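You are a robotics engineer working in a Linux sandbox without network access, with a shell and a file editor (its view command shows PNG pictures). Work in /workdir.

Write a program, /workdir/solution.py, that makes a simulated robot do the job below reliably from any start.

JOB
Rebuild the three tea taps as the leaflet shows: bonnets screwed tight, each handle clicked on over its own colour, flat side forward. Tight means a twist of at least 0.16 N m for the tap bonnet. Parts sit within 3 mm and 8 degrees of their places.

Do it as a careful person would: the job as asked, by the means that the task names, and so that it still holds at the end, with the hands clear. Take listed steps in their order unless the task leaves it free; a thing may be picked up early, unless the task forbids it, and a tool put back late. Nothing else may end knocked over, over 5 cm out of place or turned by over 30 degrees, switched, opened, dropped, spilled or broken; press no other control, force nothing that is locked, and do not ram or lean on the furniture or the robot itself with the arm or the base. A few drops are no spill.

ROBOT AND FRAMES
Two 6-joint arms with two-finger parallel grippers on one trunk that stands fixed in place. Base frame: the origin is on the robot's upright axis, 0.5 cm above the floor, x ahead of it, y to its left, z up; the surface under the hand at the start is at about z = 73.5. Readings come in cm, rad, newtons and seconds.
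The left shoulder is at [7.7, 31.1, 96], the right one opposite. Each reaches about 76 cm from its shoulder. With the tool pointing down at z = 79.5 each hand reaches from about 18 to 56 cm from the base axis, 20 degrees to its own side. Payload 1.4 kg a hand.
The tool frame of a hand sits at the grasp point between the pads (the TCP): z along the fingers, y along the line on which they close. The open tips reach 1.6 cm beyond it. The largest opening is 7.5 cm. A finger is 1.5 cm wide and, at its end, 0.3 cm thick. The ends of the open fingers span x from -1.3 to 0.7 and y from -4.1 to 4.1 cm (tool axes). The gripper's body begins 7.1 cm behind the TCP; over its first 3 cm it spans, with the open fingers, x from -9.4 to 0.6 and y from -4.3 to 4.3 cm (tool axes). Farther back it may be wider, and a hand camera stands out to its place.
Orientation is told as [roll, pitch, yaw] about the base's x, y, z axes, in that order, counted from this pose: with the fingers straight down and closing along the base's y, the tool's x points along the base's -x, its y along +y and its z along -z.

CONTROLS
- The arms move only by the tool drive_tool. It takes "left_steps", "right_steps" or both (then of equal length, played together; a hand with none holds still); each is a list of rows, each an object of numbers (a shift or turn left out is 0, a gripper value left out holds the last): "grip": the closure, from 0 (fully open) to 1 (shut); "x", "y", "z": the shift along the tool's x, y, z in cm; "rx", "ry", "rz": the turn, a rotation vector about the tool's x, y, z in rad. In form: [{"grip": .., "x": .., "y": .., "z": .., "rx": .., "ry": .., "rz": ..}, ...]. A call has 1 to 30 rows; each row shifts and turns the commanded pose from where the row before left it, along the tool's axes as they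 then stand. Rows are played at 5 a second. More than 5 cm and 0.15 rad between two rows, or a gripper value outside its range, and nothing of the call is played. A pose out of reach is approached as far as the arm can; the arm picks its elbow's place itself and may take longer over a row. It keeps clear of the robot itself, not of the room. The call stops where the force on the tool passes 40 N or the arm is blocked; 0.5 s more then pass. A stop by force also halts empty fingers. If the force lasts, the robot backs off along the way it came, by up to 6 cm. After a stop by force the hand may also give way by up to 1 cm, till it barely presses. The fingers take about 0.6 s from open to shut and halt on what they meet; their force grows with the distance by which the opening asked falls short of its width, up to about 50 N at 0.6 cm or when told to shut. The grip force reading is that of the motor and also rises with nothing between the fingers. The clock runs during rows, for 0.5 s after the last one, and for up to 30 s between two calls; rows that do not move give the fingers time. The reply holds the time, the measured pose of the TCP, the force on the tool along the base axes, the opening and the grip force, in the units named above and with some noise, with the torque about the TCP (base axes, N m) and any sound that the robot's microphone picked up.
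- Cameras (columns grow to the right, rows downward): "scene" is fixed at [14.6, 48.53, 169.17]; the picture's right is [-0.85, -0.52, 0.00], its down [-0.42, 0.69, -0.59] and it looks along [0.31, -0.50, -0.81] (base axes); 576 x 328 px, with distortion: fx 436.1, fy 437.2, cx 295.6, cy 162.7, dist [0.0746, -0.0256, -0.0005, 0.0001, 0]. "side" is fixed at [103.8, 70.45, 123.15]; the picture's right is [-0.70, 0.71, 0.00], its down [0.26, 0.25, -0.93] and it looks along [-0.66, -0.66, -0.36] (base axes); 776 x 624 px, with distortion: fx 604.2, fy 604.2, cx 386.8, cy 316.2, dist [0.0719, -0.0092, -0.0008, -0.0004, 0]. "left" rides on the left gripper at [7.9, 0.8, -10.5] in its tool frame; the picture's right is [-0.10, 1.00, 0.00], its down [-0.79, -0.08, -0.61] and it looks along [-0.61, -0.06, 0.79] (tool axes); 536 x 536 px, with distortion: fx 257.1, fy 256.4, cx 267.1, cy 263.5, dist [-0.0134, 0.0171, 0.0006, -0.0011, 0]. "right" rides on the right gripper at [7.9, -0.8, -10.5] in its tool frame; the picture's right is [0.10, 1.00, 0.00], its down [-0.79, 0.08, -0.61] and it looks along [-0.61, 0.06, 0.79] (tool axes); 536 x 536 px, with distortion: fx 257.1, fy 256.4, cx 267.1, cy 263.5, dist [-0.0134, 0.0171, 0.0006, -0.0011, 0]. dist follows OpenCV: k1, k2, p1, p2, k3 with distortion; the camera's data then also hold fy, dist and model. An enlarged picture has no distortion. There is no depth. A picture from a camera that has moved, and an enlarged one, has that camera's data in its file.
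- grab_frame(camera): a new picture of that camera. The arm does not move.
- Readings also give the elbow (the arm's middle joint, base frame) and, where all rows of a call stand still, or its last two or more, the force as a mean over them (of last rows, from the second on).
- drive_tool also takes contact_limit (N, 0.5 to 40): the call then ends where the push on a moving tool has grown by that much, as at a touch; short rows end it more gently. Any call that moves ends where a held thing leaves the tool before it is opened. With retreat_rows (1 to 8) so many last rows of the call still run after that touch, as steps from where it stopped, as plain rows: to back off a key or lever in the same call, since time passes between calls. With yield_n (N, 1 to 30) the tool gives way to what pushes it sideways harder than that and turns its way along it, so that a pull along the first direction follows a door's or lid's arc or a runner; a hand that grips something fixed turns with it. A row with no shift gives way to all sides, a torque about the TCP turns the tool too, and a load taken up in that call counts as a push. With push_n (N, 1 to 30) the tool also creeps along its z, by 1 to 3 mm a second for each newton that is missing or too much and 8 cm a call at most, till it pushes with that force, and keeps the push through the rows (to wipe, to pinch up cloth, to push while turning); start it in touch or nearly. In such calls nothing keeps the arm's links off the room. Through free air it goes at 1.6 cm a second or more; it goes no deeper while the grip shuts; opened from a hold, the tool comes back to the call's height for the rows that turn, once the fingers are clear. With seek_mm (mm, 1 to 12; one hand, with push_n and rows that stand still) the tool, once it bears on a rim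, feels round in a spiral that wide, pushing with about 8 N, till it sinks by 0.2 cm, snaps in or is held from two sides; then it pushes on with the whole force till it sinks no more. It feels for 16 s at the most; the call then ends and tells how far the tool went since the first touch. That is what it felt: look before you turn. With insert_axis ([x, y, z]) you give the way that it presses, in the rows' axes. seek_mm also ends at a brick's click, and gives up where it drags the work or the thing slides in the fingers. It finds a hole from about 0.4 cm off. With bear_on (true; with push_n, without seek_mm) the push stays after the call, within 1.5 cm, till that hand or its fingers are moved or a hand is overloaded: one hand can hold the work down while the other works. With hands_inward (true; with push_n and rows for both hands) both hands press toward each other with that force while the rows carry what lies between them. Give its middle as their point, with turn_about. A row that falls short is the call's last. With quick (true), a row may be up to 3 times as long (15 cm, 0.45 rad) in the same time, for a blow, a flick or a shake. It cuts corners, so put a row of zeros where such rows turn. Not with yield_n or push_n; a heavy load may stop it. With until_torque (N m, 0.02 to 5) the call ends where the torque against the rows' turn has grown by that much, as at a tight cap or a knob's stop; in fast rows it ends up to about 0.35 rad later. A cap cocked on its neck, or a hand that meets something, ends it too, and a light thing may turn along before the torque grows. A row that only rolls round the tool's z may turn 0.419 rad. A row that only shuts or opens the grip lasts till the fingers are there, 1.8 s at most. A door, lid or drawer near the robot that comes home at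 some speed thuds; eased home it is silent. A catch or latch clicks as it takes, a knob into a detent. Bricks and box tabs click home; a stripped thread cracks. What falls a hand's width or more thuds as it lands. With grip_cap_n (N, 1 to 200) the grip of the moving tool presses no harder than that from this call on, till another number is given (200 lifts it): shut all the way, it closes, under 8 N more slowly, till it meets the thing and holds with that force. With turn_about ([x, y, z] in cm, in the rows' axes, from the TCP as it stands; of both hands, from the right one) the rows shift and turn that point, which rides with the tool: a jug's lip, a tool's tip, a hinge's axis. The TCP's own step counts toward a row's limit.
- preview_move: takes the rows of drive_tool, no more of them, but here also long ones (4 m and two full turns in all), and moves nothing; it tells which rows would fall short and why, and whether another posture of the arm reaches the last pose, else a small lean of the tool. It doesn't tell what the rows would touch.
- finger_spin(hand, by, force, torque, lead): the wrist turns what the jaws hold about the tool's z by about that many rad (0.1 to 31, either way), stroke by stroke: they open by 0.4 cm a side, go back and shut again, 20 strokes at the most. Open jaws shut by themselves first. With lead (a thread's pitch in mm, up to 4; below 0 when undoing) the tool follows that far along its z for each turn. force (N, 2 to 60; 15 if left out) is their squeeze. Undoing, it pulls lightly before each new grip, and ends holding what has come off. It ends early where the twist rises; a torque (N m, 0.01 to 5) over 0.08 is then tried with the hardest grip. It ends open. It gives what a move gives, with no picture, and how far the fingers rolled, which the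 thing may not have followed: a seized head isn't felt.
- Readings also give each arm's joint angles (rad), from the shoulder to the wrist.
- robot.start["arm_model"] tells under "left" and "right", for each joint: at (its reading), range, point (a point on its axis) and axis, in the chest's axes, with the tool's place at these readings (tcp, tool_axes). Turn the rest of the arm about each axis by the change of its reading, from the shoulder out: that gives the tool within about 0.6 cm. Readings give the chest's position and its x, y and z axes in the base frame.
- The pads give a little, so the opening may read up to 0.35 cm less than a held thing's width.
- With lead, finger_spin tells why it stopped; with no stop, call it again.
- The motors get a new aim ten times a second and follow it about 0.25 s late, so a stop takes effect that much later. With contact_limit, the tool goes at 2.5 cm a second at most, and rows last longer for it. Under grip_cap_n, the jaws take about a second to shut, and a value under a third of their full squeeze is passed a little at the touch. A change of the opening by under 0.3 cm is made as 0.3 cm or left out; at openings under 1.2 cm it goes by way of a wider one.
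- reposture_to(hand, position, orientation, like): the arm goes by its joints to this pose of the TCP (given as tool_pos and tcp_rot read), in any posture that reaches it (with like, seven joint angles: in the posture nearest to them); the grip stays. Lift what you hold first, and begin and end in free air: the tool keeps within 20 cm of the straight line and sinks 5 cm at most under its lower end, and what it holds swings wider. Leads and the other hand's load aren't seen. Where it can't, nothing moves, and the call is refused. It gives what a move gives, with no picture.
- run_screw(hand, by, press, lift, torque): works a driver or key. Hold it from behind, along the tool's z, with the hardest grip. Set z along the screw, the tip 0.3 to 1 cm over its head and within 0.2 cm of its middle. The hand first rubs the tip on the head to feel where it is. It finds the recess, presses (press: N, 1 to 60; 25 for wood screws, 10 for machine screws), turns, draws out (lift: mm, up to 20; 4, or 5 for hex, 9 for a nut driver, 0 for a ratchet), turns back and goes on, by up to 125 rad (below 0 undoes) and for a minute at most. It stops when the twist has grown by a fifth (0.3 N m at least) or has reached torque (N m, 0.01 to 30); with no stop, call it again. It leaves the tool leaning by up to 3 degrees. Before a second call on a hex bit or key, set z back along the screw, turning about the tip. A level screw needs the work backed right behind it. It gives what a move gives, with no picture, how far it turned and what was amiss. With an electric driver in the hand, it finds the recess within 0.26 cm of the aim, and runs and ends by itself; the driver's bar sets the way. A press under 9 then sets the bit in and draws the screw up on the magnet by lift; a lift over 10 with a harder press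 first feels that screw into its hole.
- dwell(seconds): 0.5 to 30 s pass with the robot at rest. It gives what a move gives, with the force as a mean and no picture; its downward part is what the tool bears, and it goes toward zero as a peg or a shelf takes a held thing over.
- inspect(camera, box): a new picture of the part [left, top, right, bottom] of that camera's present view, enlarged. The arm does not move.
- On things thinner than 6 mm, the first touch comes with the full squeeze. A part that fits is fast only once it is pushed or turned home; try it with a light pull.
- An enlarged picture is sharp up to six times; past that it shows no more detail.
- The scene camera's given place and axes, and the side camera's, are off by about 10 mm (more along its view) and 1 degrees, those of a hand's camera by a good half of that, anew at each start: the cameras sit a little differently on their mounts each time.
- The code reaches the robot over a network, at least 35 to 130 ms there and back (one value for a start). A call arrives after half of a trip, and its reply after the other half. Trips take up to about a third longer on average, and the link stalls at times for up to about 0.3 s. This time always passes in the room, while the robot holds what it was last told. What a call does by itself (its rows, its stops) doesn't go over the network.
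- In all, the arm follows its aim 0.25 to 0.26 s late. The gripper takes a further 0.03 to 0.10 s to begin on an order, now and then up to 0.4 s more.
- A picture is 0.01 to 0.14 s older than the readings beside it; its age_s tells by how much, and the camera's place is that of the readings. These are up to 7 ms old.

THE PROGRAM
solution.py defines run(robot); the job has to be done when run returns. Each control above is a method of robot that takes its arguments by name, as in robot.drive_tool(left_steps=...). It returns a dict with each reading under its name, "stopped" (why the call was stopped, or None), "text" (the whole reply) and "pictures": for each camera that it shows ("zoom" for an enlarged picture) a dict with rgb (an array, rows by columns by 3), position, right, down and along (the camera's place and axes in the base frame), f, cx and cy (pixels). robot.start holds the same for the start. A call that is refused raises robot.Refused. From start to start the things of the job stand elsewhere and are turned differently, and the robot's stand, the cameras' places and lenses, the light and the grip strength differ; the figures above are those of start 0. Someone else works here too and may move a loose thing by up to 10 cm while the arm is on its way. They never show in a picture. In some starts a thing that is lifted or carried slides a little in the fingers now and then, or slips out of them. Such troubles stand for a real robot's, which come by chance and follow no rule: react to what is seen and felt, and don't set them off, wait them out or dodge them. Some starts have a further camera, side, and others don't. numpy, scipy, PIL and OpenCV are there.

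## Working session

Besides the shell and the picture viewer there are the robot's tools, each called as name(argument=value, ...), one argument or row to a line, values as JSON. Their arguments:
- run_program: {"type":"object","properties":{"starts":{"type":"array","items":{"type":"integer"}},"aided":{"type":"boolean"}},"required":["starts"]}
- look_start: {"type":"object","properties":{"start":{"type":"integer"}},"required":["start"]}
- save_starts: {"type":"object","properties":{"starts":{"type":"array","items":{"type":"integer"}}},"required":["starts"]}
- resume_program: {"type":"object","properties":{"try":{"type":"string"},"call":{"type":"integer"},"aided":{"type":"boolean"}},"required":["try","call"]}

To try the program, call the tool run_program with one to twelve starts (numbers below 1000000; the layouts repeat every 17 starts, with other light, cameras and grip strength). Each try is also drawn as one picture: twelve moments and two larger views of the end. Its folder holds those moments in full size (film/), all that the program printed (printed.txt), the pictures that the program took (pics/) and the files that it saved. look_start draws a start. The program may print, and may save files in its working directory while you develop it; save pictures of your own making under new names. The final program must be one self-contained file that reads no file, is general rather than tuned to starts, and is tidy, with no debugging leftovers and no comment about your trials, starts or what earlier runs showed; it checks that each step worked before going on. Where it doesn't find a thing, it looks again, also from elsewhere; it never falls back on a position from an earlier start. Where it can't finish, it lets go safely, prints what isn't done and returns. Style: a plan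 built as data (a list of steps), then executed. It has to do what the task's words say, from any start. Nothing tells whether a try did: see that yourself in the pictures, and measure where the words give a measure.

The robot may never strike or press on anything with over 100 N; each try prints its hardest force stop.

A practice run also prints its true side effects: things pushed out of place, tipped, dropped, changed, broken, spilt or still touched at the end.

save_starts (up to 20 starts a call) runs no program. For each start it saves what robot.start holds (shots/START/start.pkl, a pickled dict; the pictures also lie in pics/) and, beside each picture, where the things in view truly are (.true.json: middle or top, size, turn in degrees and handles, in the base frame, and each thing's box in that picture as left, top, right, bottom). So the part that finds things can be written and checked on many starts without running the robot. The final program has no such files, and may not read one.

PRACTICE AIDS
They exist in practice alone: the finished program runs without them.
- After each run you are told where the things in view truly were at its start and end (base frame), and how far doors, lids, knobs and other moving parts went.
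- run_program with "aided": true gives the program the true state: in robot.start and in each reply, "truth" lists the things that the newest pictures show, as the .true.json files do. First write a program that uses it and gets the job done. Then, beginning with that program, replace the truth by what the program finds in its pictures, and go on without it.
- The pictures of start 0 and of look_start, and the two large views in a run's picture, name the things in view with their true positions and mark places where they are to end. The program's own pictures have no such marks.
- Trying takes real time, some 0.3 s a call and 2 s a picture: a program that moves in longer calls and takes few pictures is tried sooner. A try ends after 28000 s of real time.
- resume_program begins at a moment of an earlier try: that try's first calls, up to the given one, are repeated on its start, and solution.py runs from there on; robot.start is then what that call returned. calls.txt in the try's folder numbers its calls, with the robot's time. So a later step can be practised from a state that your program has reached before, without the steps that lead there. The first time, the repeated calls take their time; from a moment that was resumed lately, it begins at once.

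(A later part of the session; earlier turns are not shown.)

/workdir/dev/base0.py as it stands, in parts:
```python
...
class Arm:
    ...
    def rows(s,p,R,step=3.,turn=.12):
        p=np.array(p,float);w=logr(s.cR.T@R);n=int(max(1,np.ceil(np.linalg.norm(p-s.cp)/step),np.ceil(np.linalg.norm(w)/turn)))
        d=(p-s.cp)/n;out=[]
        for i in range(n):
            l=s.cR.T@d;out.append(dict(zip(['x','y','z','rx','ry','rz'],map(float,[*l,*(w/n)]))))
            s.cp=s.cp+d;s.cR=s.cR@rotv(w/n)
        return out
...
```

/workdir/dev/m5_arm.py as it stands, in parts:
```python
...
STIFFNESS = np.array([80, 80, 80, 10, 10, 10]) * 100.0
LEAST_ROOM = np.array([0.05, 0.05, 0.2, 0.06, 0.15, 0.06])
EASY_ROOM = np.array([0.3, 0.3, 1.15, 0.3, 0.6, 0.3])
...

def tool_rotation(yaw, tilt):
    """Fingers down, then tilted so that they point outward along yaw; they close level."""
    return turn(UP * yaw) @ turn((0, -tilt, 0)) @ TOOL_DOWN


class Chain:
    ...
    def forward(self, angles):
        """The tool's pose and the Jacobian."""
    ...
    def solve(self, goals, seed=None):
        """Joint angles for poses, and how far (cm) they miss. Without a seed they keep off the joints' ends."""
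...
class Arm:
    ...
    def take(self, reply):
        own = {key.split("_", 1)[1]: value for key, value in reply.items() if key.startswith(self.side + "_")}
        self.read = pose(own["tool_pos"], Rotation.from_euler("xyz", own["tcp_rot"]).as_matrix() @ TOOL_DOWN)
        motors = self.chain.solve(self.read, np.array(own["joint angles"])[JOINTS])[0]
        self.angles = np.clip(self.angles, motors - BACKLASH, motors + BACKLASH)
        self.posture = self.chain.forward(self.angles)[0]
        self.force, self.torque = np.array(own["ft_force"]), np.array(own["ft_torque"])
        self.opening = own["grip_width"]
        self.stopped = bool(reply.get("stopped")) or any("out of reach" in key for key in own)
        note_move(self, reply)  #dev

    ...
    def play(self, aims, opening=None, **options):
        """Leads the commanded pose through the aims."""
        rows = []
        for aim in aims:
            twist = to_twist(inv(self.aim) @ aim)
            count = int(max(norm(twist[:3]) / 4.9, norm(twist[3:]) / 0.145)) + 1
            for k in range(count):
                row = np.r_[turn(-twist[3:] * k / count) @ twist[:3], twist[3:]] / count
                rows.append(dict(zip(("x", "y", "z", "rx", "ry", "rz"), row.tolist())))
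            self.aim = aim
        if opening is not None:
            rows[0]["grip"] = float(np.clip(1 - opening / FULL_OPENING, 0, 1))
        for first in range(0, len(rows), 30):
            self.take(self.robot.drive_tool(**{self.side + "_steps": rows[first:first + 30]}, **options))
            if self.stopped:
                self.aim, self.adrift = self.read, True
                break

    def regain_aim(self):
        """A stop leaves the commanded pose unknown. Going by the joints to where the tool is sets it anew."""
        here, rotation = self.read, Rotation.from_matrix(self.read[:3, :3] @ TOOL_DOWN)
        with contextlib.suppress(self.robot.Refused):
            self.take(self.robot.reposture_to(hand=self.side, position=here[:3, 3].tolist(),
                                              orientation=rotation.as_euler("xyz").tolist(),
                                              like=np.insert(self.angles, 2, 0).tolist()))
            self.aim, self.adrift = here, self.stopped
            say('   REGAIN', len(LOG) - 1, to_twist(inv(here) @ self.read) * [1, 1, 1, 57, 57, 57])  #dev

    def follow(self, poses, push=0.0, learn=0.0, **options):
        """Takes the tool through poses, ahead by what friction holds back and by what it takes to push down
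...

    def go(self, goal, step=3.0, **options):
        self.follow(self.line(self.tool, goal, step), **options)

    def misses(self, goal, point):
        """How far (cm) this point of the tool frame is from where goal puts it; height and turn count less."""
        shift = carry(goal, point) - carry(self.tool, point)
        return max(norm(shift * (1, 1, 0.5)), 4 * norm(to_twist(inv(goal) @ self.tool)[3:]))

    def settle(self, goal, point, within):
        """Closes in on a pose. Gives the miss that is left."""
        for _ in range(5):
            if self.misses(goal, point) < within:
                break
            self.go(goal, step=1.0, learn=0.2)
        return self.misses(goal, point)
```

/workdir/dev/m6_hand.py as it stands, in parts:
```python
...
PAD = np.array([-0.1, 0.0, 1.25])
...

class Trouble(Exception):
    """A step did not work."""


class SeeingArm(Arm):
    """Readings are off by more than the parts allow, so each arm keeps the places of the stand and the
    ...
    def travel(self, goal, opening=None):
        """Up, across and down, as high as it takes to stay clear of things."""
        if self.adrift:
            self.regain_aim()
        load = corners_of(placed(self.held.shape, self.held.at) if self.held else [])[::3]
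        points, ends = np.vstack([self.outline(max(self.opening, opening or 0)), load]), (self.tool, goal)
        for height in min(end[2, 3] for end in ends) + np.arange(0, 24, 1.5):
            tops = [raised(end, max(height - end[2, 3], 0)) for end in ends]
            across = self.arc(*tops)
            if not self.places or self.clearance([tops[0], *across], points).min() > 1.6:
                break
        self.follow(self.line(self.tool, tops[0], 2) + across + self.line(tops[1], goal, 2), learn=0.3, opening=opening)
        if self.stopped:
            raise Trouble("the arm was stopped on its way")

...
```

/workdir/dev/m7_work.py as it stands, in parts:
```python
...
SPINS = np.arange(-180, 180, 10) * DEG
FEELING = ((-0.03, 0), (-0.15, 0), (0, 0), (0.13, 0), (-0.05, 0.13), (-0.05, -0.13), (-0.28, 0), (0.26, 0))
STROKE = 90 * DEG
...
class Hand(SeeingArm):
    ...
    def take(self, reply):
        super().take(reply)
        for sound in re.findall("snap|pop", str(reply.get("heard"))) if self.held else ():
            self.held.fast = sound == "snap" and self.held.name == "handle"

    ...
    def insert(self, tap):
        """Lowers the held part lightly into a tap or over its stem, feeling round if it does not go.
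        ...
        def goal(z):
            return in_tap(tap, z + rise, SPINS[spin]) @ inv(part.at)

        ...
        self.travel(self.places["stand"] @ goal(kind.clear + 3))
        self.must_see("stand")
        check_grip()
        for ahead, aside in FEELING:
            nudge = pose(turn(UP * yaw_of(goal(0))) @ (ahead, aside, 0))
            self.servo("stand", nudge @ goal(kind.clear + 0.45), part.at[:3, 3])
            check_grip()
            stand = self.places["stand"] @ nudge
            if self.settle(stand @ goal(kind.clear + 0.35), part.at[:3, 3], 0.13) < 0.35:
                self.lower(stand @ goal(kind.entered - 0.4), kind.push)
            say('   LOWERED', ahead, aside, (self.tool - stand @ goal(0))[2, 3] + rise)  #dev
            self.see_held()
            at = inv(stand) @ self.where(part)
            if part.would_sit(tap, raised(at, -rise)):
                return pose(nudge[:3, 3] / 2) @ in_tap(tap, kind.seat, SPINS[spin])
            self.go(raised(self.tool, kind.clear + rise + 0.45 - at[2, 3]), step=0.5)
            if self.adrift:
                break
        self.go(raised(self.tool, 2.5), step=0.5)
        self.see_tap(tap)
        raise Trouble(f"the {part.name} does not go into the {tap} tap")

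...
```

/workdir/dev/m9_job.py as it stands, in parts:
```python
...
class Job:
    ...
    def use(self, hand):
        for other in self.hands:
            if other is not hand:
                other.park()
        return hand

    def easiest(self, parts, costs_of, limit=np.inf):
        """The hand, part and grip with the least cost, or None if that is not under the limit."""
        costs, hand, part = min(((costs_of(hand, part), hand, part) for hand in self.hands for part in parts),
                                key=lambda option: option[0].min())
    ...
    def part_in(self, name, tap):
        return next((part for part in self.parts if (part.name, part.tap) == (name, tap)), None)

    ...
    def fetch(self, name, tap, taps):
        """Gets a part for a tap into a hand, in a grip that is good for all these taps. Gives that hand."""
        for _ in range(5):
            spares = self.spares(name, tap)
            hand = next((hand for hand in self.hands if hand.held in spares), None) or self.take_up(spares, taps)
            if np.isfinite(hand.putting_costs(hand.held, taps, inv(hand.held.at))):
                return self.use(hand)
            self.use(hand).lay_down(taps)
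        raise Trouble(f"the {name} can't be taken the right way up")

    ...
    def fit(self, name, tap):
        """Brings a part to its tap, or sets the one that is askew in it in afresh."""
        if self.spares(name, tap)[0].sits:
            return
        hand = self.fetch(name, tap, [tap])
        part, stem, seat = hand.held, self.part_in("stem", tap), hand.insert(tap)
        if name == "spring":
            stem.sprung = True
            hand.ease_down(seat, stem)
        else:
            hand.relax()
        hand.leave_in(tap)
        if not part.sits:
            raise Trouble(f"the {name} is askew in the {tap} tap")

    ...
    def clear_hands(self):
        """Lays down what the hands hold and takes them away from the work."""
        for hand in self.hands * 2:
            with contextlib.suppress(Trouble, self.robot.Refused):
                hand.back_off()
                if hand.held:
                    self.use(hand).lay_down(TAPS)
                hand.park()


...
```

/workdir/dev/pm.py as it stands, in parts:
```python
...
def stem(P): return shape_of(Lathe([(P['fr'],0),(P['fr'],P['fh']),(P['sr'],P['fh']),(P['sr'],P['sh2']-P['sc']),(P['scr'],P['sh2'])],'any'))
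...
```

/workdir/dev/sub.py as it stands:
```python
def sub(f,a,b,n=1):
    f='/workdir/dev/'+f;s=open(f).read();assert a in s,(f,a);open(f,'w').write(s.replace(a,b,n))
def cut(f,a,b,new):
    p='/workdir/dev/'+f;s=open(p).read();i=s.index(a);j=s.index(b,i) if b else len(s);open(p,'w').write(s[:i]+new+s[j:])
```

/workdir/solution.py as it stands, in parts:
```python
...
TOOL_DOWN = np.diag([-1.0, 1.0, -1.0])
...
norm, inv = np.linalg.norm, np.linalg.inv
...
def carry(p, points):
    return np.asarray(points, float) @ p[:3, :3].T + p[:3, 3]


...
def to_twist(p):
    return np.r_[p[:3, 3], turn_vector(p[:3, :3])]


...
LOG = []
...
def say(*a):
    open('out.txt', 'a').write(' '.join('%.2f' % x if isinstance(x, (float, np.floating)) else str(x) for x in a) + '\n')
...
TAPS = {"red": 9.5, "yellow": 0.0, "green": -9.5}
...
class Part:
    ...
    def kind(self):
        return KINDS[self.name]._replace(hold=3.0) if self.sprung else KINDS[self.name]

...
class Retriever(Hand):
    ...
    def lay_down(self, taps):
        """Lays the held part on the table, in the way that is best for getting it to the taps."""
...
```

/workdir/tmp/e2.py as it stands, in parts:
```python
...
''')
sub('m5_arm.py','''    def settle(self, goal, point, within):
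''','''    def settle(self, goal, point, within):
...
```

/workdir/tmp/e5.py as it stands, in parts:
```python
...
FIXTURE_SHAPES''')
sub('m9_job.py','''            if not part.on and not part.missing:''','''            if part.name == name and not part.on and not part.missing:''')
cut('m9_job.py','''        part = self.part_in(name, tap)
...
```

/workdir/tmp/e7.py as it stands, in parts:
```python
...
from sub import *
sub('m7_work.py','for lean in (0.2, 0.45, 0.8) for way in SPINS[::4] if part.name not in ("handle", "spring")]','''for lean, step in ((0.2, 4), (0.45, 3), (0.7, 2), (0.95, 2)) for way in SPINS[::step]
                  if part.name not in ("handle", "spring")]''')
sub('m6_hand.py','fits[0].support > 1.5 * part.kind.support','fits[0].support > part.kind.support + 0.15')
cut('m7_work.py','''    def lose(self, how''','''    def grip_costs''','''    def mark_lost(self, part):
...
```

```bash
cd /workdir && cat > /tmp/e.py <<'EOF'
import sys;sys.path.insert(0,'dev')
from sub import *
sub('m6_hand.py','''class Trouble(Exception):
    """A step did not work."""


''','')
sub('m5_arm.py','''def tool_rotation(''','''class Trouble(Exception):
    """A step did not work."""


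def tool_rotation(''')
sub('m5_arm.py','LEAST_ROOM = np.array([0.05, 0.05, 0.2,','LEAST_ROOM = np.array([0.05, 0.05, 0.3,')
sub('m5_arm.py','''        self.opening = own["grip_width"]
        self.stopped = bool(reply.get("stopped")) or any("out of reach" in key for key in own)
''','''        self.opening, self.stopped = own["grip_width"], bool(reply.get("stopped"))
''')
sub('m5_arm.py','''            self.take(self.robot.drive_tool(**{self.side + "_steps": rows[first:first + 30]}, **options))
            if self.stopped:
''','''            reply = self.robot.drive_tool(**{self.side + "_steps": rows[first:first + 30]}, **options)
            self.take(reply)
            if any(key.startswith(self.side + " hand out of reach") for key in reply):
                self.regain_aim()
                raise Trouble(f"the {self.side} arm does not reach that far")
            if self.stopped:
''')
cut('m5_arm.py','    def regain_aim','        with contextlib','''    def regain_aim(self):
        """The commanded pose drifts, and a stop leaves it unknown. Going by the joints to where the tool is sets it anew."""
        here = self.chain.forward(self.chain.solve(self.read)[0])[0]
        rotation = Rotation.from_matrix(here[:3, :3] @ TOOL_DOWN)
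''')
sub('m5_arm.py',"""            say('   REGAIN', len(LOG) - 1, to_twist(inv(here) @ self.read) * [1, 1, 1, 57, 57, 57])  #dev
""","""            say('   REGAIN', len(LOG) - 1, to_twist(inv(here) @ self.read) * [1, 1, 1, 57, 57, 57], self.opening)  #dev
        if self.aim is not here: say('   REFUSED regain')  #dev
""")
sub('m5_arm.py','''    def go(self''','''    def nod(self, start, rise):
        """The pose that lies higher by rise if the shoulder alone turns. No other joint's friction shows on that way."""
        angles = self.chain.solve(start @ inv(self.skew))[0]
        return self.chain.forward(angles + np.eye(6)[1] * rise / self.chain.forward(angles)[1][2, 1])[0] @ self.skew

    def go(self''')
sub('m5_arm.py','''        for _ in range(5):
            if self.misses(goal''','''        for _ in range(7):
            if self.misses(goal''')
sub('m6_hand.py','''        if self.adrift:
            self.regain_aim()
''','''        self.regain_aim()
''')
sub('m7_work.py','FEELING = ((-0.03, 0), (-0.15, 0), (0, 0), (0.13, 0), (-0.05, 0.13), (-0.05, -0.13), (-0.28, 0), (0.26, 0))','FEELING = ((0, 0), (0, 0), (-0.13, 0), (0.13, 0), (0, 0.13), (0, -0.13), (-0.27, 0), (0.27, 0))')
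sub('m7_work.py','''            if self.settle(stand @ goal(kind.clear + 0.35), part.at[:3, 3], 0.13) < 0.35:
''','''            if self.settle(self.nod(stand @ goal(kind.clear), 0.35), part.at[:3, 3], 0.1) < 0.25:
                self.follow([self.nod(self.tool, (stand @ goal(kind.clear - 0.3) - self.tool)[2, 3])])
                say('      dip', len(LOG) - 1, 0, carry(self.tool, PAD) - carry(stand @ goal(kind.entered - 0.4), PAD), self.force)  #dev
''')
sub('m9_job.py','''                return hand
        raise Trouble(f"no hand can take''','''                return hand
        for hand in self.hands:
            if hand.held:
                self.use(hand).lay_down(TAPS)
        raise Trouble(f"no hand can take''')
sub('m9_job.py','''            return
        hand = self.fetch(name, tap, [tap])
''','''            return
        if name == "stem" and self.part_in("spring", tap) and not self.part_in("stem", tap):
            self.fetch("spring", tap, [tap]).lay_down([tap])
        hand = self.fetch(name, tap, [tap])
''')
sub('m9_job.py','''"""Brings a part to its tap, or sets the one that is askew in it in afresh."""''','''"""Brings a part to its tap, or sets the one that is askew in it in afresh. A spring makes way for its stem."""''')
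EOF
python3 /tmp/e.py && python3 dev/build.py dev && grep -n "regain" solution.py; cat dev/sum.py dev/feel.py
```

```text
830:                self.regain_aim()
836:    def regain_aim(self):
846:        if self.aim is not here: say('   REFUSED regain')  #dev
1099:        self.regain_aim()
"""sum.py GLOB: troubles, and springs truly under each bonnet when it was first turned"""
import sys;sys.path.insert(0,'/workdir/dev')
from v import *
for d in sorted(glob.glob('/workdir/runs/'+sys.argv[1])):
    T=open(d+'/out.txt').read().split('\n');L=log(d.split('/')[-1]);under={}
    for e in L:
        t=e.get('truth') or e.get('r',{}).get('truth') or []
        for b in t:
            if 'bonnet' in b['name'] and 82<b['centre'][2]<86 and any('spring' in s['name'] and norm(np.subtract(s['centre'],b['centre']))<0.35 for s in t): under[round(b['centre'][1]/4.75)]=1
    sw=[l for l in T if 'SWAY' in l]
    print(d[-12:],'springs under bonnets',len(under),'sway',len(sw),'ease',sum(' ease ' in l for l in T),'|',' ; '.join(l[8:60] for l in T if l.startswith('TROUBLE')),'|',[l[6:70] for l in T if '!!' in l and 'snap' not in l][:4])
import sys,glob,re,collections,numpy as np
ent=dict(plug=9.45,stem=9.27,spring=10.6,bonnet=9.65,handle=12.2)
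C=collections.defaultdict(lambda:collections.defaultdict(lambda:[0,0]));Z=collections.defaultdict(list);M=collections.defaultdict(list)
for f in sorted(glob.glob('/workdir/runs/'+sys.argv[1]+'/out.txt')):
    T=open(f).read().split('\n');low=[]
    for i,l in enumerate(T):
        if l.startswith("STEP"): act,name=l.split()[4:6];low=[]
        if l.strip().startswith('lower'):
            v=re.findall(r'-?[\d.]+(?:e-?\d+)?',l);low.append([float(x) for x in v[1:5]+v[-1:]])
        if 'PRESSED' in l: M['press'].append(np.array(low));low=[]
        if 'LOWERED' in l:
            a,b,z=l.split()[1:4]
            if act=='fit' and name in ent:
                ok=float(z)<ent[name];c=C[name][a,b];c[0]+=ok;c[1]+=1
                if not ok: Z[name].append(float(z))
                elif low: M[name].append(np.array(low))
            low=[]
for n in C: print(n,{k:'%d/%d'%tuple(v) for k,v in C[n].items()},sorted(Z[n]))
if len(sys.argv)>2:
  for n in M:
    print(n,len(M[n]),'max miss',np.sort([np.hypot(m[:,1],m[:,2]).max() for m in M[n] if len(m)])[::-1][:14].round(2),'pushes',collections.Counter(m[:,0].max() for m in M[n] if len(m)).most_common())
```

run_program(
  starts=[324,325,326,327,328,329,330,331,332,333,334,335],
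  aided=true,
)

```text
start 324: the program ran to its end; ended at 1684 s after 1590 calls; force stops 0; side effects: none; picture: runs/032_start324/film.png
truly, at the start (base frame, cm): rubber seat plug middle [46.1, 24.6, 76.5], turned -95.0 degrees; white stem middle [52.1, 24.1, 77.1], turned -95.0 degrees; steel spring middle [58.0, 23.5, 76.5], turned -95.0 degrees; rubber seat plug middle [45.6, 19.2, 76.5], turned -95.0 degrees; white stem middle [51.5, 18.6, 77.1], turned -95.0 degrees; steel spring middle [57.5, 18.0, 76.5], turned -95.0 degrees; rubber seat plug middle [45.0, 13.7, 76.5], turned -95.0 degrees; white stem middle [51.0, 13.1, 77.1], turned -95.0 degrees; steel spring middle [57.0, 12.6, 76.5], turned -95.0 degrees; tap bonnet middle [39.4, -31.0, 76.6], turned -115.0 degrees; red tap handle middle [45.7, -40.0, 78.3], turned -115.0 degrees; tap bonnet middle [37.1, -36.0, 76.6], turned -115.0 degrees; yellow tap handle middle [43.3, -45.0, 78.3], turned -115.0 degrees; tap bonnet middle [34.7, -41.0, 76.6], turned -115.0 degrees; green tap handle middle [48.0, -35.0, 78.3], turned -115.0 degrees; kitchen roll middle [66.3, 40.0, 85.8], turned -97.0 degrees
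truly, at the end (base frame, cm): rubber seat plug middle [50.8, -8.5, 82.3], turned -127.0 degrees; white stem middle [50.8, -8.4, 84.9], turned -136.0 degrees; steel spring middle [49.7, -18.0, 84.6], turned -147.0 degrees; rubber seat plug middle [52.0, 0.9, 82.3], turned -114.0 degrees; white stem middle [52.0, 1.0, 84.9], turned -57.0 degrees; steel spring middle [50.9, -8.5, 84.6], turned -126.0 degrees; rubber seat plug middle [49.7, -17.9, 82.3], turned -134.0 degrees; white stem middle [49.7, -17.9, 84.9], turned -115.0 degrees; steel spring middle [52.0, 0.9, 84.6], turned -22.0 degrees; tap bonnet middle [52.0, 1.0, 84.6], turned -34.0 degrees; red tap handle middle [52.0, 1.0, 89.3], turned -97.0 degrees; tap bonnet middle [50.8, -8.5, 84.6], turned -27.0 degrees; yellow tap handle middle [50.8, -8.5, 89.3], turned -97.0 degrees; tap bonnet middle [49.7, -17.9, 84.6], turned -66.0 degrees; green tap handle middle [49.7, -17.9, 89.3], turned -97.0 degrees; blue peg board middle [41.6, -38.1, 75.2], turned -115.0 degrees

start 325: the program ran to its end; ended at 1637 s after 1477 calls; force stops 0; side effects: none; picture: runs/032_start325/film.png
truly, at the start (base frame, cm): rubber seat plug middle [45.9, 28.8, 76.8], turned -92.0 degrees; white stem middle [51.9, 28.6, 77.5], turned -92.0 degrees; steel spring middle [57.9, 28.5, 76.8], turned -92.0 degrees; rubber seat plug middle [45.7, 23.3, 76.8], turned -92.0 degrees; white stem middle [51.7, 23.1, 77.5], turned -92.0 degrees; steel spring middle [57.7, 23.0, 76.8], turned -92.0 degrees; rubber seat plug middle [45.6, 17.8, 76.8], turned -92.0 degrees; white stem middle [51.6, 17.6, 77.5], turned -92.0 degrees; steel spring middle [57.6, 17.5, 76.8], turned -92.0 degrees; tap bonnet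 middle [54.0, -26.3, 76.9], turned -103.0 degrees; red tap handle middle [62.0, -33.8, 78.6], turned -103.0 degrees; tap bonnet middle [52.7, -31.6, 76.9], turned -103.0 degrees; yellow tap handle middle [60.7, -39.1, 78.6], turned -103.0 degrees; tap bonnet middle [51.5, -37.0, 76.9], turned -103.0 degrees; green tap handle middle [63.2, -28.4, 78.6], turned -103.0 degrees; kitchen roll middle [62.8, 43.0, 86.1], turned -93.0 degrees
truly, at the end (base frame, cm): rubber seat plug middle [51.3, 3.0, 82.6], turned -123.0 degrees; white stem middle [50.9, -6.5, 85.3], turned -131.0 degrees; steel spring middle [50.4, -16.0, 84.9], turned -113.0 degrees; rubber seat plug middle [50.9, -6.5, 82.7], turned -121.0 degrees; white stem middle [51.3, 3.1, 85.3], turned -113.0 degrees; steel spring middle [50.7, -6.5, 85.0], turned -122.0 degrees; rubber seat plug middle [50.4, -16.0, 82.6], turned -133.0 degrees; white stem middle [50.4, -15.9, 85.3], turned -121.0 degrees; tap bonnet middle [50.8, -6.5, 84.9], turned -75.0 degrees; red tap handle middle [51.3, 3.0, 89.7], turned -93.0 degrees; tap bonnet middle [51.3, 3.0, 84.9], turned -53.0 degrees; yellow tap handle middle [50.8, -6.5, 89.7], turned -93.0 degrees; tap bonnet middle [50.4, -16.0, 84.9], turned -73.0 degrees; green tap handle middle [50.4, -16.0, 89.7], turned -93.0 degrees; blue drain board middle [51.7, 23.1, 75.2], turned -92.0 degrees; blue peg board middle [57.4, -32.8, 75.5], turned -103.0 degrees

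start 326: the program ran to its end; ended at 2303 s after 1735 calls; force stops 0; side effects: none; picture: runs/032_start326/film.png
truly, at the start (base frame, cm): rubber seat plug middle [42.5, 34.7, 76.8], turned -90.0 degrees; white stem middle [48.5, 34.7, 77.4], turned -90.0 degrees; steel spring middle [54.5, 34.7, 76.8], turned -90.0 degrees; rubber seat plug middle [42.5, 29.2, 76.8], turned -90.0 degrees; white stem middle [48.5, 29.2, 77.4], turned -90.0 degrees; steel spring middle [54.5, 29.2, 76.8], turned -90.0 degrees; rubber seat plug middle [42.5, 23.7, 76.8], turned -90.0 degrees; white stem middle [48.5, 23.7, 77.4], turned -90.0 degrees; steel spring middle [54.5, 23.7, 76.8], turned -90.0 degrees; tap bonnet middle [55.1, -22.3, 76.9], turned -52.0 degrees; red tap handle middle [66.0, -20.8, 78.6], turned -52.0 degrees; tap bonnet middle [58.5, -26.6, 76.9], turned -52.0 degrees; yellow tap handle middle [69.3, -25.1, 78.6], turned -52.0 degrees; tap bonnet middle [61.9, -31.0, 76.9], turned -52.0 degrees; green tap handle middle [62.6, -16.5, 78.6], turned -52.0 degrees; kitchen roll middle [53.5, 54.5, 86.1], turned -83.0 degrees
truly, at the end (base frame, cm): rubber seat plug middle [51.3, -5.8, 82.6], turned -160.0 degrees; white stem middle [51.3, -5.8, 85.3], turned -141.0 degrees; steel spring middle [49.1, 13.1, 84.9], turned -104.0 degrees; rubber seat plug middle [50.2, 3.7, 82.7], turned -124.0 degrees; white stem middle [31.5, 15.7, 75.4], turned -68.0 degrees; steel spring middle [51.2, -5.9, 85.0], turned -130.0 degrees; rubber seat plug middle [49.0, 13.1, 82.6], turned -105.0 degrees; white stem middle [49.0, 13.1, 85.2], turned -97.0 degrees; steel spring middle [31.3, 15.6, 75.4], turned 129.0 degrees; tap bonnet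 middle [49.0, 13.1, 84.9], turned 1.0 degrees; red tap handle middle [49.0, 13.1, 89.7], turned -83.0 degrees; tap bonnet middle [51.3, -5.7, 84.9], turned -17.0 degrees; yellow tap handle middle [69.3, -25.1, 78.6], turned -52.0 degrees; tap bonnet middle [61.8, -31.0, 76.9], turned -52.0 degrees; green tap handle middle [51.3, -5.7, 89.7], turned -83.0 degrees; blue drain board middle [48.5, 29.2, 75.2], turned -90.0 degrees
Giving up on a step: the fingers missed the stem
Not done: fit yellow spring
Not done: fit yellow bonnet
Not done: tighten yellow bonnet
Not done: fit yellow handle
Not done: click yellow handle

start 327: the program ran to its end; ended at 1634 s after 1424 calls; force stops 0; side effects: none; picture: runs/032_start327/film.png
truly, at the start (base frame, cm): rubber seat plug middle [44.4, 37.3, 75.4], turned -79.0 degrees; white stem middle [50.3, 38.4, 76.0], turned -79.0 degrees; steel spring middle [56.2, 39.6, 75.4], turned -79.0 degrees; rubber seat plug middle [45.5, 31.9, 75.4], turned -79.0 degrees; white stem middle [51.3, 33.0, 76.0], turned -79.0 degrees; steel spring middle [57.2, 34.2, 75.4], turned -79.0 degrees; rubber seat plug middle [46.5, 26.5, 75.4], turned -79.0 degrees; white stem middle [52.4, 27.6, 76.0], turned -79.0 degrees; steel spring middle [58.3, 28.8, 75.4], turned -79.0 degrees; tap bonnet middle [43.3, -18.2, 75.5], turned -71.0 degrees; red tap handle middle [54.0, -20.3, 77.2], turned -71.0 degrees; tap bonnet middle [45.1, -23.4, 75.5], turned -71.0 degrees; yellow tap handle middle [55.9, -25.5, 77.2], turned -71.0 degrees; tap bonnet middle [46.9, -28.6, 75.5], turned -71.0 degrees; green tap handle middle [52.2, -15.1, 77.2], turned -71.0 degrees; kitchen roll middle [54.7, 55.2, 84.7], turned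 -83.0 degrees
truly, at the end (base frame, cm): rubber seat plug middle [49.9, 13.9, 81.2], turned -114.0 degrees; white stem middle [49.9, 13.9, 83.8], turned -114.0 degrees; steel spring middle [49.9, 13.9, 83.5], turned -100.0 degrees; rubber seat plug middle [50.9, 4.5, 81.2], turned -112.0 degrees; white stem middle [51.0, 4.5, 83.8], turned -123.0 degrees; steel spring middle [52.0, -5.0, 83.5], turned -134.0 degrees; rubber seat plug middle [52.0, -5.0, 81.2], turned -104.0 degrees; white stem middle [52.0, -5.0, 83.8], turned -122.0 degrees; steel spring middle [51.0, 4.5, 83.5], turned -121.0 degrees; tap bonnet middle [49.9, 13.9, 83.5], turned -35.0 degrees; red tap handle middle [49.9, 13.9, 88.2], turned -83.0 degrees; tap bonnet middle [52.0, -5.0, 83.5], turned -60.0 degrees; yellow tap handle middle [51.0, 4.5, 88.2], turned -84.0 degrees; tap bonnet middle [51.0, 4.5, 83.5], turned 10.0 degrees; green tap handle middle [52.0, -5.0, 88.2], turned -84.0 degrees; blue drain board middle [51.3, 33.0, 73.8], turned -79.0 degrees

start 328: the program ran to its end; ended at 1573 s after 1433 calls; force stops 0; side effects: none; picture: runs/032_start328/film.png
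truly, at the start (base frame, cm): rubber seat plug middle [47.6, 31.9, 75.7], turned -85.0 degrees; white stem middle [53.5, 32.4, 76.3], turned -85.0 degrees; steel spring middle [59.5, 33.0, 75.7], turned -85.0 degrees; rubber seat plug middle [48.1, 26.4, 75.7], turned -85.0 degrees; white stem middle [54.0, 27.0, 76.3], turned -85.0 degrees; steel spring middle [60.0, 27.5, 75.7], turned -85.0 degrees; rubber seat plug middle [48.6, 20.9, 75.7], turned -85.0 degrees; white stem middle [54.6, 21.5, 76.3], turned -85.0 degrees; steel spring middle [60.5, 22.1, 75.7], turned -85.0 degrees; tap bonnet middle [42.3, -24.4, 75.8], turned -100.0 degrees; red tap handle middle [50.7, -31.4, 77.5], turned -100.0 degrees; tap bonnet middle [41.4, -29.8, 75.8], turned -100.0 degrees; yellow tap handle middle [49.8, -36.8, 77.5], turned -100.0 degrees; tap bonnet middle [40.5, -35.2, 75.8], turned -100.0 degrees; green tap handle middle [51.7, -26.0, 77.5], turned -100.0 degrees; kitchen roll middle [55.3, 48.6, 85.0], turned -87.0 degrees
truly, at the end (base frame, cm): rubber seat plug middle [48.2, 7.6, 81.5], turned -116.0 degrees; white stem middle [48.8, -1.9, 84.2], turned -156.0 degrees; steel spring middle [48.3, 7.5, 83.8], turned -106.0 degrees; rubber seat plug middle [48.8, -1.9, 81.5], turned -116.0 degrees; white stem middle [49.4, -11.4, 84.1], turned -127.0 degrees; steel spring middle [49.4, -11.5, 83.8], turned -126.0 degrees; rubber seat plug middle [49.3, -11.4, 81.5], turned -107.0 degrees; white stem middle [48.2, 7.6, 84.1], turned -107.0 degrees; steel spring middle [48.8, -2.0, 83.8], turned -133.0 degrees; tap bonnet middle [48.2, 7.6, 83.8], turned -96.0 degrees; red tap handle middle [48.2, 7.6, 88.5], turned -87.0 degrees; tap bonnet middle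 [48.8, -1.9, 83.8], turned -89.0 degrees; yellow tap handle middle [48.8, -1.9, 88.5], turned -87.0 degrees; tap bonnet middle [49.3, -11.4, 83.8], turned -77.0 degrees; green tap handle middle [49.3, -11.4, 88.5], turned -87.0 degrees; blue peg board middle [46.3, -30.7, 74.4], turned -100.0 degrees

start 329: the program ran to its end; ended at 1649 s after 1479 calls; force stops 0; side effects: none; picture: runs/032_start329/film.png
truly, at the start (base frame, cm): rubber seat plug middle [38.6, 32.7, 75.9], turned -70.0 degrees; white stem middle [44.3, 34.7, 76.6], turned -70.0 degrees; steel spring middle [49.9, 36.7, 75.9], turned -70.0 degrees; rubber seat plug middle [40.4, 27.5, 75.9], turned -70.0 degrees; white stem middle [46.1, 29.5, 76.6], turned -70.0 degrees; steel spring middle [51.7, 31.5, 75.9], turned -70.0 degrees; rubber seat plug middle [42.3, 22.3, 75.9], turned -70.0 degrees; white stem middle [47.9, 24.3, 76.6], turned -70.0 degrees; steel spring middle [53.6, 26.3, 75.9], turned -70.0 degrees; tap bonnet middle [44.8, -21.1, 76.0], turned -93.0 degrees; red tap handle middle [54.0, -27.0, 77.7], turned -93.0 degrees; tap bonnet middle [44.5, -26.6, 76.0], turned -93.0 degrees; yellow tap handle middle [53.8, -32.5, 77.7], turned -93.0 degrees; tap bonnet middle [44.3, -32.1, 76.0], turned -93.0 degrees; green tap handle middle [54.3, -21.5, 77.7], turned -93.0 degrees; blue drain board middle [46.1, 29.5, 74.3], turned -70.0 degrees
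truly, at the end (base frame, cm): rubber seat plug middle [48.1, 9.4, 81.8], turned -108.0 degrees; white stem middle [48.1, 9.4, 84.4], turned -38.0 degrees; steel spring middle [48.1, 9.4, 84.1], turned -136.0 degrees; rubber seat plug middle [48.6, -0.1, 81.7], turned -108.0 degrees; white stem middle [48.6, -0.1, 84.4], turned -102.0 degrees; steel spring middle [48.7, -0.1, 84.0], turned -136.0 degrees; rubber seat plug middle [49.1, -9.5, 81.7], turned -96.0 degrees; white stem middle [49.1, -9.6, 84.4], turned -107.0 degrees; steel spring middle [49.1, -9.5, 84.0], turned -127.0 degrees; tap bonnet middle [48.1, 9.4, 84.1], turned -87.0 degrees; red tap handle middle [48.1, 9.4, 88.8], turned -86.0 degrees; tap bonnet middle [48.6, -0.1, 84.1], turned -80.0 degrees; yellow tap handle middle [48.6, -0.1, 88.8], turned -87.0 degrees; tap bonnet middle [49.1, -9.6, 84.1], turned -67.0 degrees; green tap handle middle [49.1, -9.6, 88.8], turned -87.0 degrees; blue drain board middle [46.1, 29.5, 74.3], turned -70.0 degrees

start 330: the program ran to its end; ended at 1835 s after 1581 calls; force stops 0; side effects: none; picture: runs/032_start330/film.png
truly, at the start (base frame, cm): rubber seat plug middle [34.0, 33.2, 75.8], turned -86.0 degrees; white stem middle [40.0, 33.6, 76.5], turned -86.0 degrees; steel spring middle [45.9, 34.1, 75.8], turned -86.0 degrees; rubber seat plug middle [34.4, 27.7, 75.8], turned -86.0 degrees; white stem middle [40.4, 28.2, 76.5], turned -86.0 degrees; steel spring middle [46.3, 28.6, 75.8], turned -86.0 degrees; rubber seat plug middle [34.8, 22.2, 75.8], turned -86.0 degrees; white stem middle [40.8, 22.7, 76.5], turned -86.0 degrees; steel spring middle [46.7, 23.1, 75.8], turned -86.0 degrees; tap bonnet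 middle [51.5, -17.7, 75.9], turned -82.0 degrees; red tap handle middle [61.7, -21.8, 77.6], turned -82.0 degrees; tap bonnet middle [52.3, -23.2, 75.9], turned -82.0 degrees; yellow tap handle middle [62.5, -27.3, 77.6], turned -82.0 degrees; tap bonnet middle [53.1, -28.6, 75.9], turned -82.0 degrees; green tap handle middle [60.9, -16.4, 77.6], turned -82.0 degrees; blue drain board middle [40.4, 28.2, 74.2], turned -86.0 degrees
truly, at the end (base frame, cm): rubber seat plug middle [52.5, 1.6, 81.6], turned 158.0 degrees; white stem middle [53.3, -7.9, 84.3], turned 164.0 degrees; steel spring middle [51.7, 11.1, 83.9], turned -146.0 degrees; rubber seat plug middle [53.3, -7.9, 81.6], turned -123.0 degrees; white stem middle [52.5, 1.6, 84.3], turned -134.0 degrees; steel spring middle [52.5, 1.5, 84.0], turned -115.0 degrees; rubber seat plug middle [51.7, 11.0, 81.6], turned 157.0 degrees; white stem middle [51.7, 11.1, 84.3], turned 105.0 degrees; steel spring middle [53.4, -7.9, 84.0], turned -93.0 degrees; tap bonnet middle [53.3, -7.9, 84.0], turned -48.0 degrees; red tap handle middle [51.7, 11.0, 88.7], turned -86.0 degrees; tap bonnet middle [52.5, 1.6, 84.0], turned -64.0 degrees; yellow tap handle middle [52.5, 1.6, 88.7], turned -84.0 degrees; tap bonnet middle [51.7, 11.0, 84.0], turned -45.0 degrees; green tap handle middle [53.3, -7.9, 88.7], turned -85.0 degrees; blue drain board middle [40.3, 28.1, 74.2], turned -86.0 degrees

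start 331: the program ran to its end; ended at 1617 s after 1494 calls; force stops 0; side effects: none; picture: runs/032_start331/film.png
truly, at the start (base frame, cm): rubber seat plug middle [41.1, 36.0, 75.8], turned -106.0 degrees; white stem middle [46.8, 34.4, 76.4], turned -106.0 degrees; steel spring middle [52.6, 32.7, 75.8], turned -106.0 degrees; rubber seat plug middle [39.5, 30.8, 75.8], turned -106.0 degrees; white stem middle [45.3, 29.1, 76.4], turned -106.0 degrees; steel spring middle [51.0, 27.4, 75.8], turned -106.0 degrees; rubber seat plug middle [38.0, 25.5, 75.8], turned -106.0 degrees; white stem middle [43.7, 23.8, 76.4], turned -106.0 degrees; steel spring middle [49.5, 22.1, 75.8], turned -106.0 degrees; tap bonnet middle [55.1, -19.9, 75.9], turned -79.0 degrees; red tap handle middle [65.5, -23.5, 77.6], turned -79.0 degrees; tap bonnet middle [56.2, -25.3, 75.9], turned -79.0 degrees; yellow tap handle middle [66.6, -28.8, 77.6], turned -79.0 degrees; tap bonnet middle [57.3, -30.7, 75.9], turned -79.0 degrees; green tap handle middle [64.4, -18.1, 77.6], turned -79.0 degrees; kitchen roll middle [55.2, 49.3, 85.1], turned -86.0 degrees
truly, at the end (base frame, cm): rubber seat plug middle [48.9, -1.2, 81.6], turned -176.0 degrees; white stem middle [49.5, -10.7, 84.2], turned 176.0 degrees; steel spring middle [48.4, 8.2, 83.9], turned -115.0 degrees; rubber seat plug middle [48.3, 8.2, 81.6], turned -138.0 degrees; white stem middle [48.9, -1.2, 84.2], turned -156.0 degrees; steel spring middle [49.5, -10.8, 83.9], turned -161.0 degrees; rubber seat plug middle [49.5, -10.7, 81.6], turned -136.0 degrees; white stem middle [48.2, 8.2, 84.2], turned -127.0 degrees; steel spring middle [49.0, -1.3, 83.9], turned -137.0 degrees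; tap bonnet middle [49.5, -10.7, 83.9], turned -62.0 degrees; red tap handle middle [48.3, 8.2, 88.6], turned -86.0 degrees; tap bonnet middle [48.3, 8.2, 83.9], turned -37.0 degrees; yellow tap handle middle [48.9, -1.2, 88.6], turned -87.0 degrees; tap bonnet middle [48.9, -1.2, 83.9], turned -33.0 degrees; green tap handle middle [49.5, -10.7, 88.6], turned -86.0 degrees; blue drain board middle [45.3, 29.1, 74.2], turned -106.0 degrees

start 332: the program ran to its end; ended at 2344 s after 1755 calls; force stops 0; side effects: none; picture: runs/032_start332/film.png
truly, at the start (base frame, cm): rubber seat plug middle [39.2, 31.4, 75.5], turned -89.0 degrees; white stem middle [45.2, 31.6, 76.1], turned -89.0 degrees; steel spring middle [51.2, 31.7, 75.5], turned -89.0 degrees; rubber seat plug middle [39.3, 25.9, 75.5], turned -89.0 degrees; white stem middle [45.3, 26.1, 76.1], turned -89.0 degrees; steel spring middle [51.3, 26.2, 75.5], turned -89.0 degrees; rubber seat plug middle [39.5, 20.4, 75.5], turned -89.0 degrees; white stem middle [45.5, 20.6, 76.1], turned -89.0 degrees; steel spring middle [51.4, 20.7, 75.5], turned -89.0 degrees; tap bonnet middle [53.0, -23.0, 75.6], turned -96.0 degrees; red tap handle middle [61.8, -29.5, 77.3], turned -96.0 degrees; tap bonnet middle [52.4, -28.5, 75.6], turned -96.0 degrees; yellow tap handle middle [61.3, -35.0, 77.3], turned -96.0 degrees; tap bonnet middle [51.8, -34.0, 75.6], turned -96.0 degrees; green tap handle middle [62.4, -24.0, 77.3], turned -96.0 degrees; kitchen roll middle [57.8, 49.1, 84.8], turned -88.0 degrees
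truly, at the end (base frame, cm): rubber seat plug middle [49.9, 8.2, 81.3], turned -108.0 degrees; white stem middle [49.9, 8.3, 83.9], turned -118.0 degrees; steel spring middle [50.2, -1.3, 83.6], turned -128.0 degrees; rubber seat plug middle [50.3, -1.3, 81.3], turned -88.0 degrees; white stem middle [50.3, -1.3, 83.9], turned 62.0 degrees; steel spring middle [21.5, 27.2, 74.1], turned -119.0 degrees; rubber seat plug middle [50.6, -10.8, 81.3], turned -119.0 degrees; white stem middle [50.6, -10.7, 83.9], turned -109.0 degrees; steel spring middle [50.6, -10.7, 83.6], turned -119.0 degrees; tap bonnet middle [50.3, -1.3, 83.6], turned -87.0 degrees; red tap handle middle [61.8, -29.5, 77.3], turned -96.0 degrees; tap bonnet middle [50.6, -10.8, 83.6], turned -108.0 degrees; yellow tap handle middle [50.3, -1.3, 88.3], turned -88.0 degrees; tap bonnet middle [51.8, -34.0, 75.6], turned -96.0 degrees; green tap handle middle [50.6, -10.8, 88.3], turned -88.0 degrees; blue drain board middle [45.3, 26.1, 73.9], turned -89.0 degrees
Giving up on a step: no hand can take the spring
Not done: fit red spring
Not done: fit red bonnet
Not done: tighten red bonnet
Not done: fit red handle
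Not done: click red handle

start 333: the program ran to its end; ended at 1539 s after 1434 calls; force stops 0; side effects: none; picture: runs/032_start333/film.png
truly, at the start (base frame, cm): rubber seat plug middle [52.1, 29.7, 76.5], turned -102.0 degrees; white stem middle [58.0, 28.5, 77.2], turned -102.0 degrees; steel spring middle [63.9, 27.4, 76.5], turned -102.0 degrees; rubber seat plug middle [51.0, 24.4, 76.5], turned -102.0 degrees; white stem middle [56.9, 23.2, 77.2], turned -102.0 degrees; steel spring middle [62.8, 22.0, 76.5], turned -102.0 degrees; rubber seat plug middle [49.9, 19.0, 76.5], turned -102.0 degrees; white stem middle [55.8, 17.8, 77.2], turned -102.0 degrees; steel spring middle [61.7, 16.6, 76.5], turned -102.0 degrees; tap bonnet middle [42.5, -26.3, 76.6], turned -115.0 degrees; red tap handle middle [48.7, -35.3, 78.3], turned -115.0 degrees; tap bonnet middle [40.1, -31.3, 76.6], turned -115.0 degrees; yellow tap handle middle [46.4, -40.3, 78.3], turned -115.0 degrees; tap bonnet middle [37.8, -36.3, 76.6], turned -115.0 degrees; green tap handle middle [51.1, -30.4, 78.3], turned -115.0 degrees; kitchen roll middle [62.6, 45.9, 85.8], turned -93.0 degrees
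truly, at the end (base frame, cm): rubber seat plug middle [50.5, -13.1, 82.3], turned -154.0 degrees; white stem middle [50.5, -13.1, 85.0], turned -150.0 degrees; steel spring middle [51.4, 5.8, 84.6], turned -112.0 degrees; rubber seat plug middle [50.9, -3.6, 82.4], turned -132.0 degrees; white stem middle [50.9, -3.6, 85.0], turned -118.0 degrees; steel spring middle [50.6, -13.2, 84.6], turned -133.0 degrees; rubber seat plug middle [51.3, 5.9, 82.3], turned -122.0 degrees; white stem middle [51.3, 5.9, 85.0], turned -122.0 degrees; steel spring middle [51.0, -3.6, 84.7], turned -128.0 degrees; tap bonnet middle [51.3, 5.9, 84.7], turned -114.0 degrees; red tap handle middle [51.3, 5.9, 89.4], turned -92.0 degrees; tap bonnet middle [50.9, -3.6, 84.7], turned -102.0 degrees; yellow tap handle middle [50.9, -3.6, 89.4], turned -92.0 degrees; tap bonnet middle [50.5, -13.1, 84.7], turned -92.0 degrees; green tap handle middle [50.5, -13.1, 89.4], turned -93.0 degrees; blue peg board middle [44.6, -33.4, 75.2], turned -115.0 degrees

start 334: the program ran to its end; ended at 1571 s after 1361 calls; force stops 0; side effects: none; picture: runs/032_start334/film.png
truly, at the start (base frame, cm): rubber seat plug middle [54.9, 26.5, 76.2], turned -97.0 degrees; white stem middle [60.9, 25.8, 76.8], turned -97.0 degrees; steel spring middle [66.9, 25.1, 76.2], turned -97.0 degrees; rubber seat plug middle [54.3, 21.0, 76.2], turned -97.0 degrees; white stem middle [60.3, 20.3, 76.8], turned -97.0 degrees; steel spring middle [66.2, 19.6, 76.2], turned -97.0 degrees; rubber seat plug middle [53.7, 15.6, 76.2], turned -97.0 degrees; white stem middle [59.6, 14.9, 76.8], turned -97.0 degrees; steel spring middle [65.6, 14.2, 76.2], turned -97.0 degrees; tap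 bonnet middle [41.5, -29.1, 76.3], turned -113.0 degrees; red tap handle middle [48.1, -37.9, 78.0], turned -113.0 degrees; tap bonnet middle [39.4, -34.2, 76.3], turned -113.0 degrees; yellow tap handle middle [46.0, -42.9, 78.0], turned -113.0 degrees; tap bonnet middle [37.2, -39.2, 76.3], turned -113.0 degrees; green tap handle middle [50.3, -32.8, 78.0], turned -113.0 degrees; blue peg board middle [44.0, -36.1, 74.9], turned -113.0 degrees
truly, at the end (base frame, cm): rubber seat plug middle [49.6, -15.7, 82.0], turned -143.0 degrees; white stem middle [49.6, -15.7, 84.6], turned -141.0 degrees; steel spring middle [49.6, -15.7, 84.3], turned -146.0 degrees; rubber seat plug middle [50.3, -6.2, 82.0], turned -124.0 degrees; white stem middle [50.3, -6.3, 84.6], turned -135.0 degrees; steel spring middle [50.4, -6.3, 84.3], turned -114.0 degrees; rubber seat plug middle [51.0, 3.2, 82.0], turned -116.0 degrees; white stem middle [51.0, 3.3, 84.6], turned -114.0 degrees; steel spring middle [51.0, 3.3, 84.3], turned -114.0 degrees; tap bonnet middle [51.0, 3.3, 84.3], turned -87.0 degrees; red tap handle middle [51.0, 3.3, 89.1], turned -94.0 degrees; tap bonnet middle [50.3, -6.2, 84.3], turned -96.0 degrees; yellow tap handle middle [50.3, -6.2, 89.1], turned -94.0 degrees; tap bonnet middle [49.6, -15.7, 84.3], turned -95.0 degrees; green tap handle middle [49.6, -15.7, 89.1], turned -94.0 degrees; blue peg board middle [43.9, -36.1, 74.9], turned -113.0 degrees

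start 335: the program ran to its end; ended at 1574 s after 1375 calls; force stops 0; side effects: none; picture: runs/032_start335/film.png
truly, at the start (base frame, cm): rubber seat plug middle [53.2, 30.0, 75.6], turned -73.0 degrees; white stem middle [58.9, 31.8, 76.2], turned -73.0 degrees; steel spring middle [64.6, 33.6, 75.6], turned -73.0 degrees; rubber seat plug middle [54.9, 24.8, 75.6], turned -73.0 degrees; white stem middle [60.6, 26.6, 76.2], turned -73.0 degrees; steel spring middle [66.3, 28.4, 75.6], turned -73.0 degrees; rubber seat plug middle [56.5, 19.5, 75.6], turned -73.0 degrees; white stem middle [62.2, 21.3, 76.2], turned -73.0 degrees; steel spring middle [67.9, 23.1, 75.6], turned -73.0 degrees; tap bonnet middle [37.6, -25.7, 75.7], turned -89.0 degrees; red tap handle middle [47.2, -31.0, 77.4], turned -89.0 degrees; tap bonnet middle [37.7, -31.2, 75.7], turned -89.0 degrees; yellow tap handle middle [47.3, -36.5, 77.4], turned -89.0 degrees; tap bonnet middle [37.8, -36.7, 75.7], turned -89.0 degrees; green tap handle middle [47.1, -25.5, 77.4], turned -89.0 degrees; kitchen roll middle [58.8, 47.5, 84.9], turned -89.0 degrees
truly, at the end (base frame, cm): rubber seat plug middle [50.5, -2.7, 81.4], turned -117.0 degrees; white stem middle [50.5, -2.7, 84.0], turned -127.0 degrees; steel spring middle [50.5, -2.8, 83.7], turned -129.0 degrees; white stem middle [50.7, -12.2, 84.0], turned -122.0 degrees; steel spring middle [50.7, -12.2, 83.7], turned -118.0 degrees; rubber seat plug middle [50.2, 6.8, 81.4], turned -89.0 degrees; white stem middle [50.2, 6.7, 84.0], turned -97.0 degrees; steel spring middle [50.3, 6.7, 83.7], turned -108.0 degrees; tap bonnet middle [50.3, 6.8, 83.7], turned -110.0 degrees; red tap handle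 middle [50.3, 6.8, 88.4], turned -88.0 degrees; tap bonnet middle [50.5, -2.7, 83.7], turned -100.0 degrees; yellow tap handle middle [50.5, -2.7, 88.4], turned -89.0 degrees; tap bonnet middle [50.7, -12.2, 83.7], turned -69.0 degrees; green tap handle middle [50.7, -12.2, 88.4], turned -88.0 degrees; blue peg board middle [42.6, -31.1, 74.3], turned -89.0 degrees; kitchen roll middle [58.8, 47.5, 84.9], turned -89.0 degrees
```

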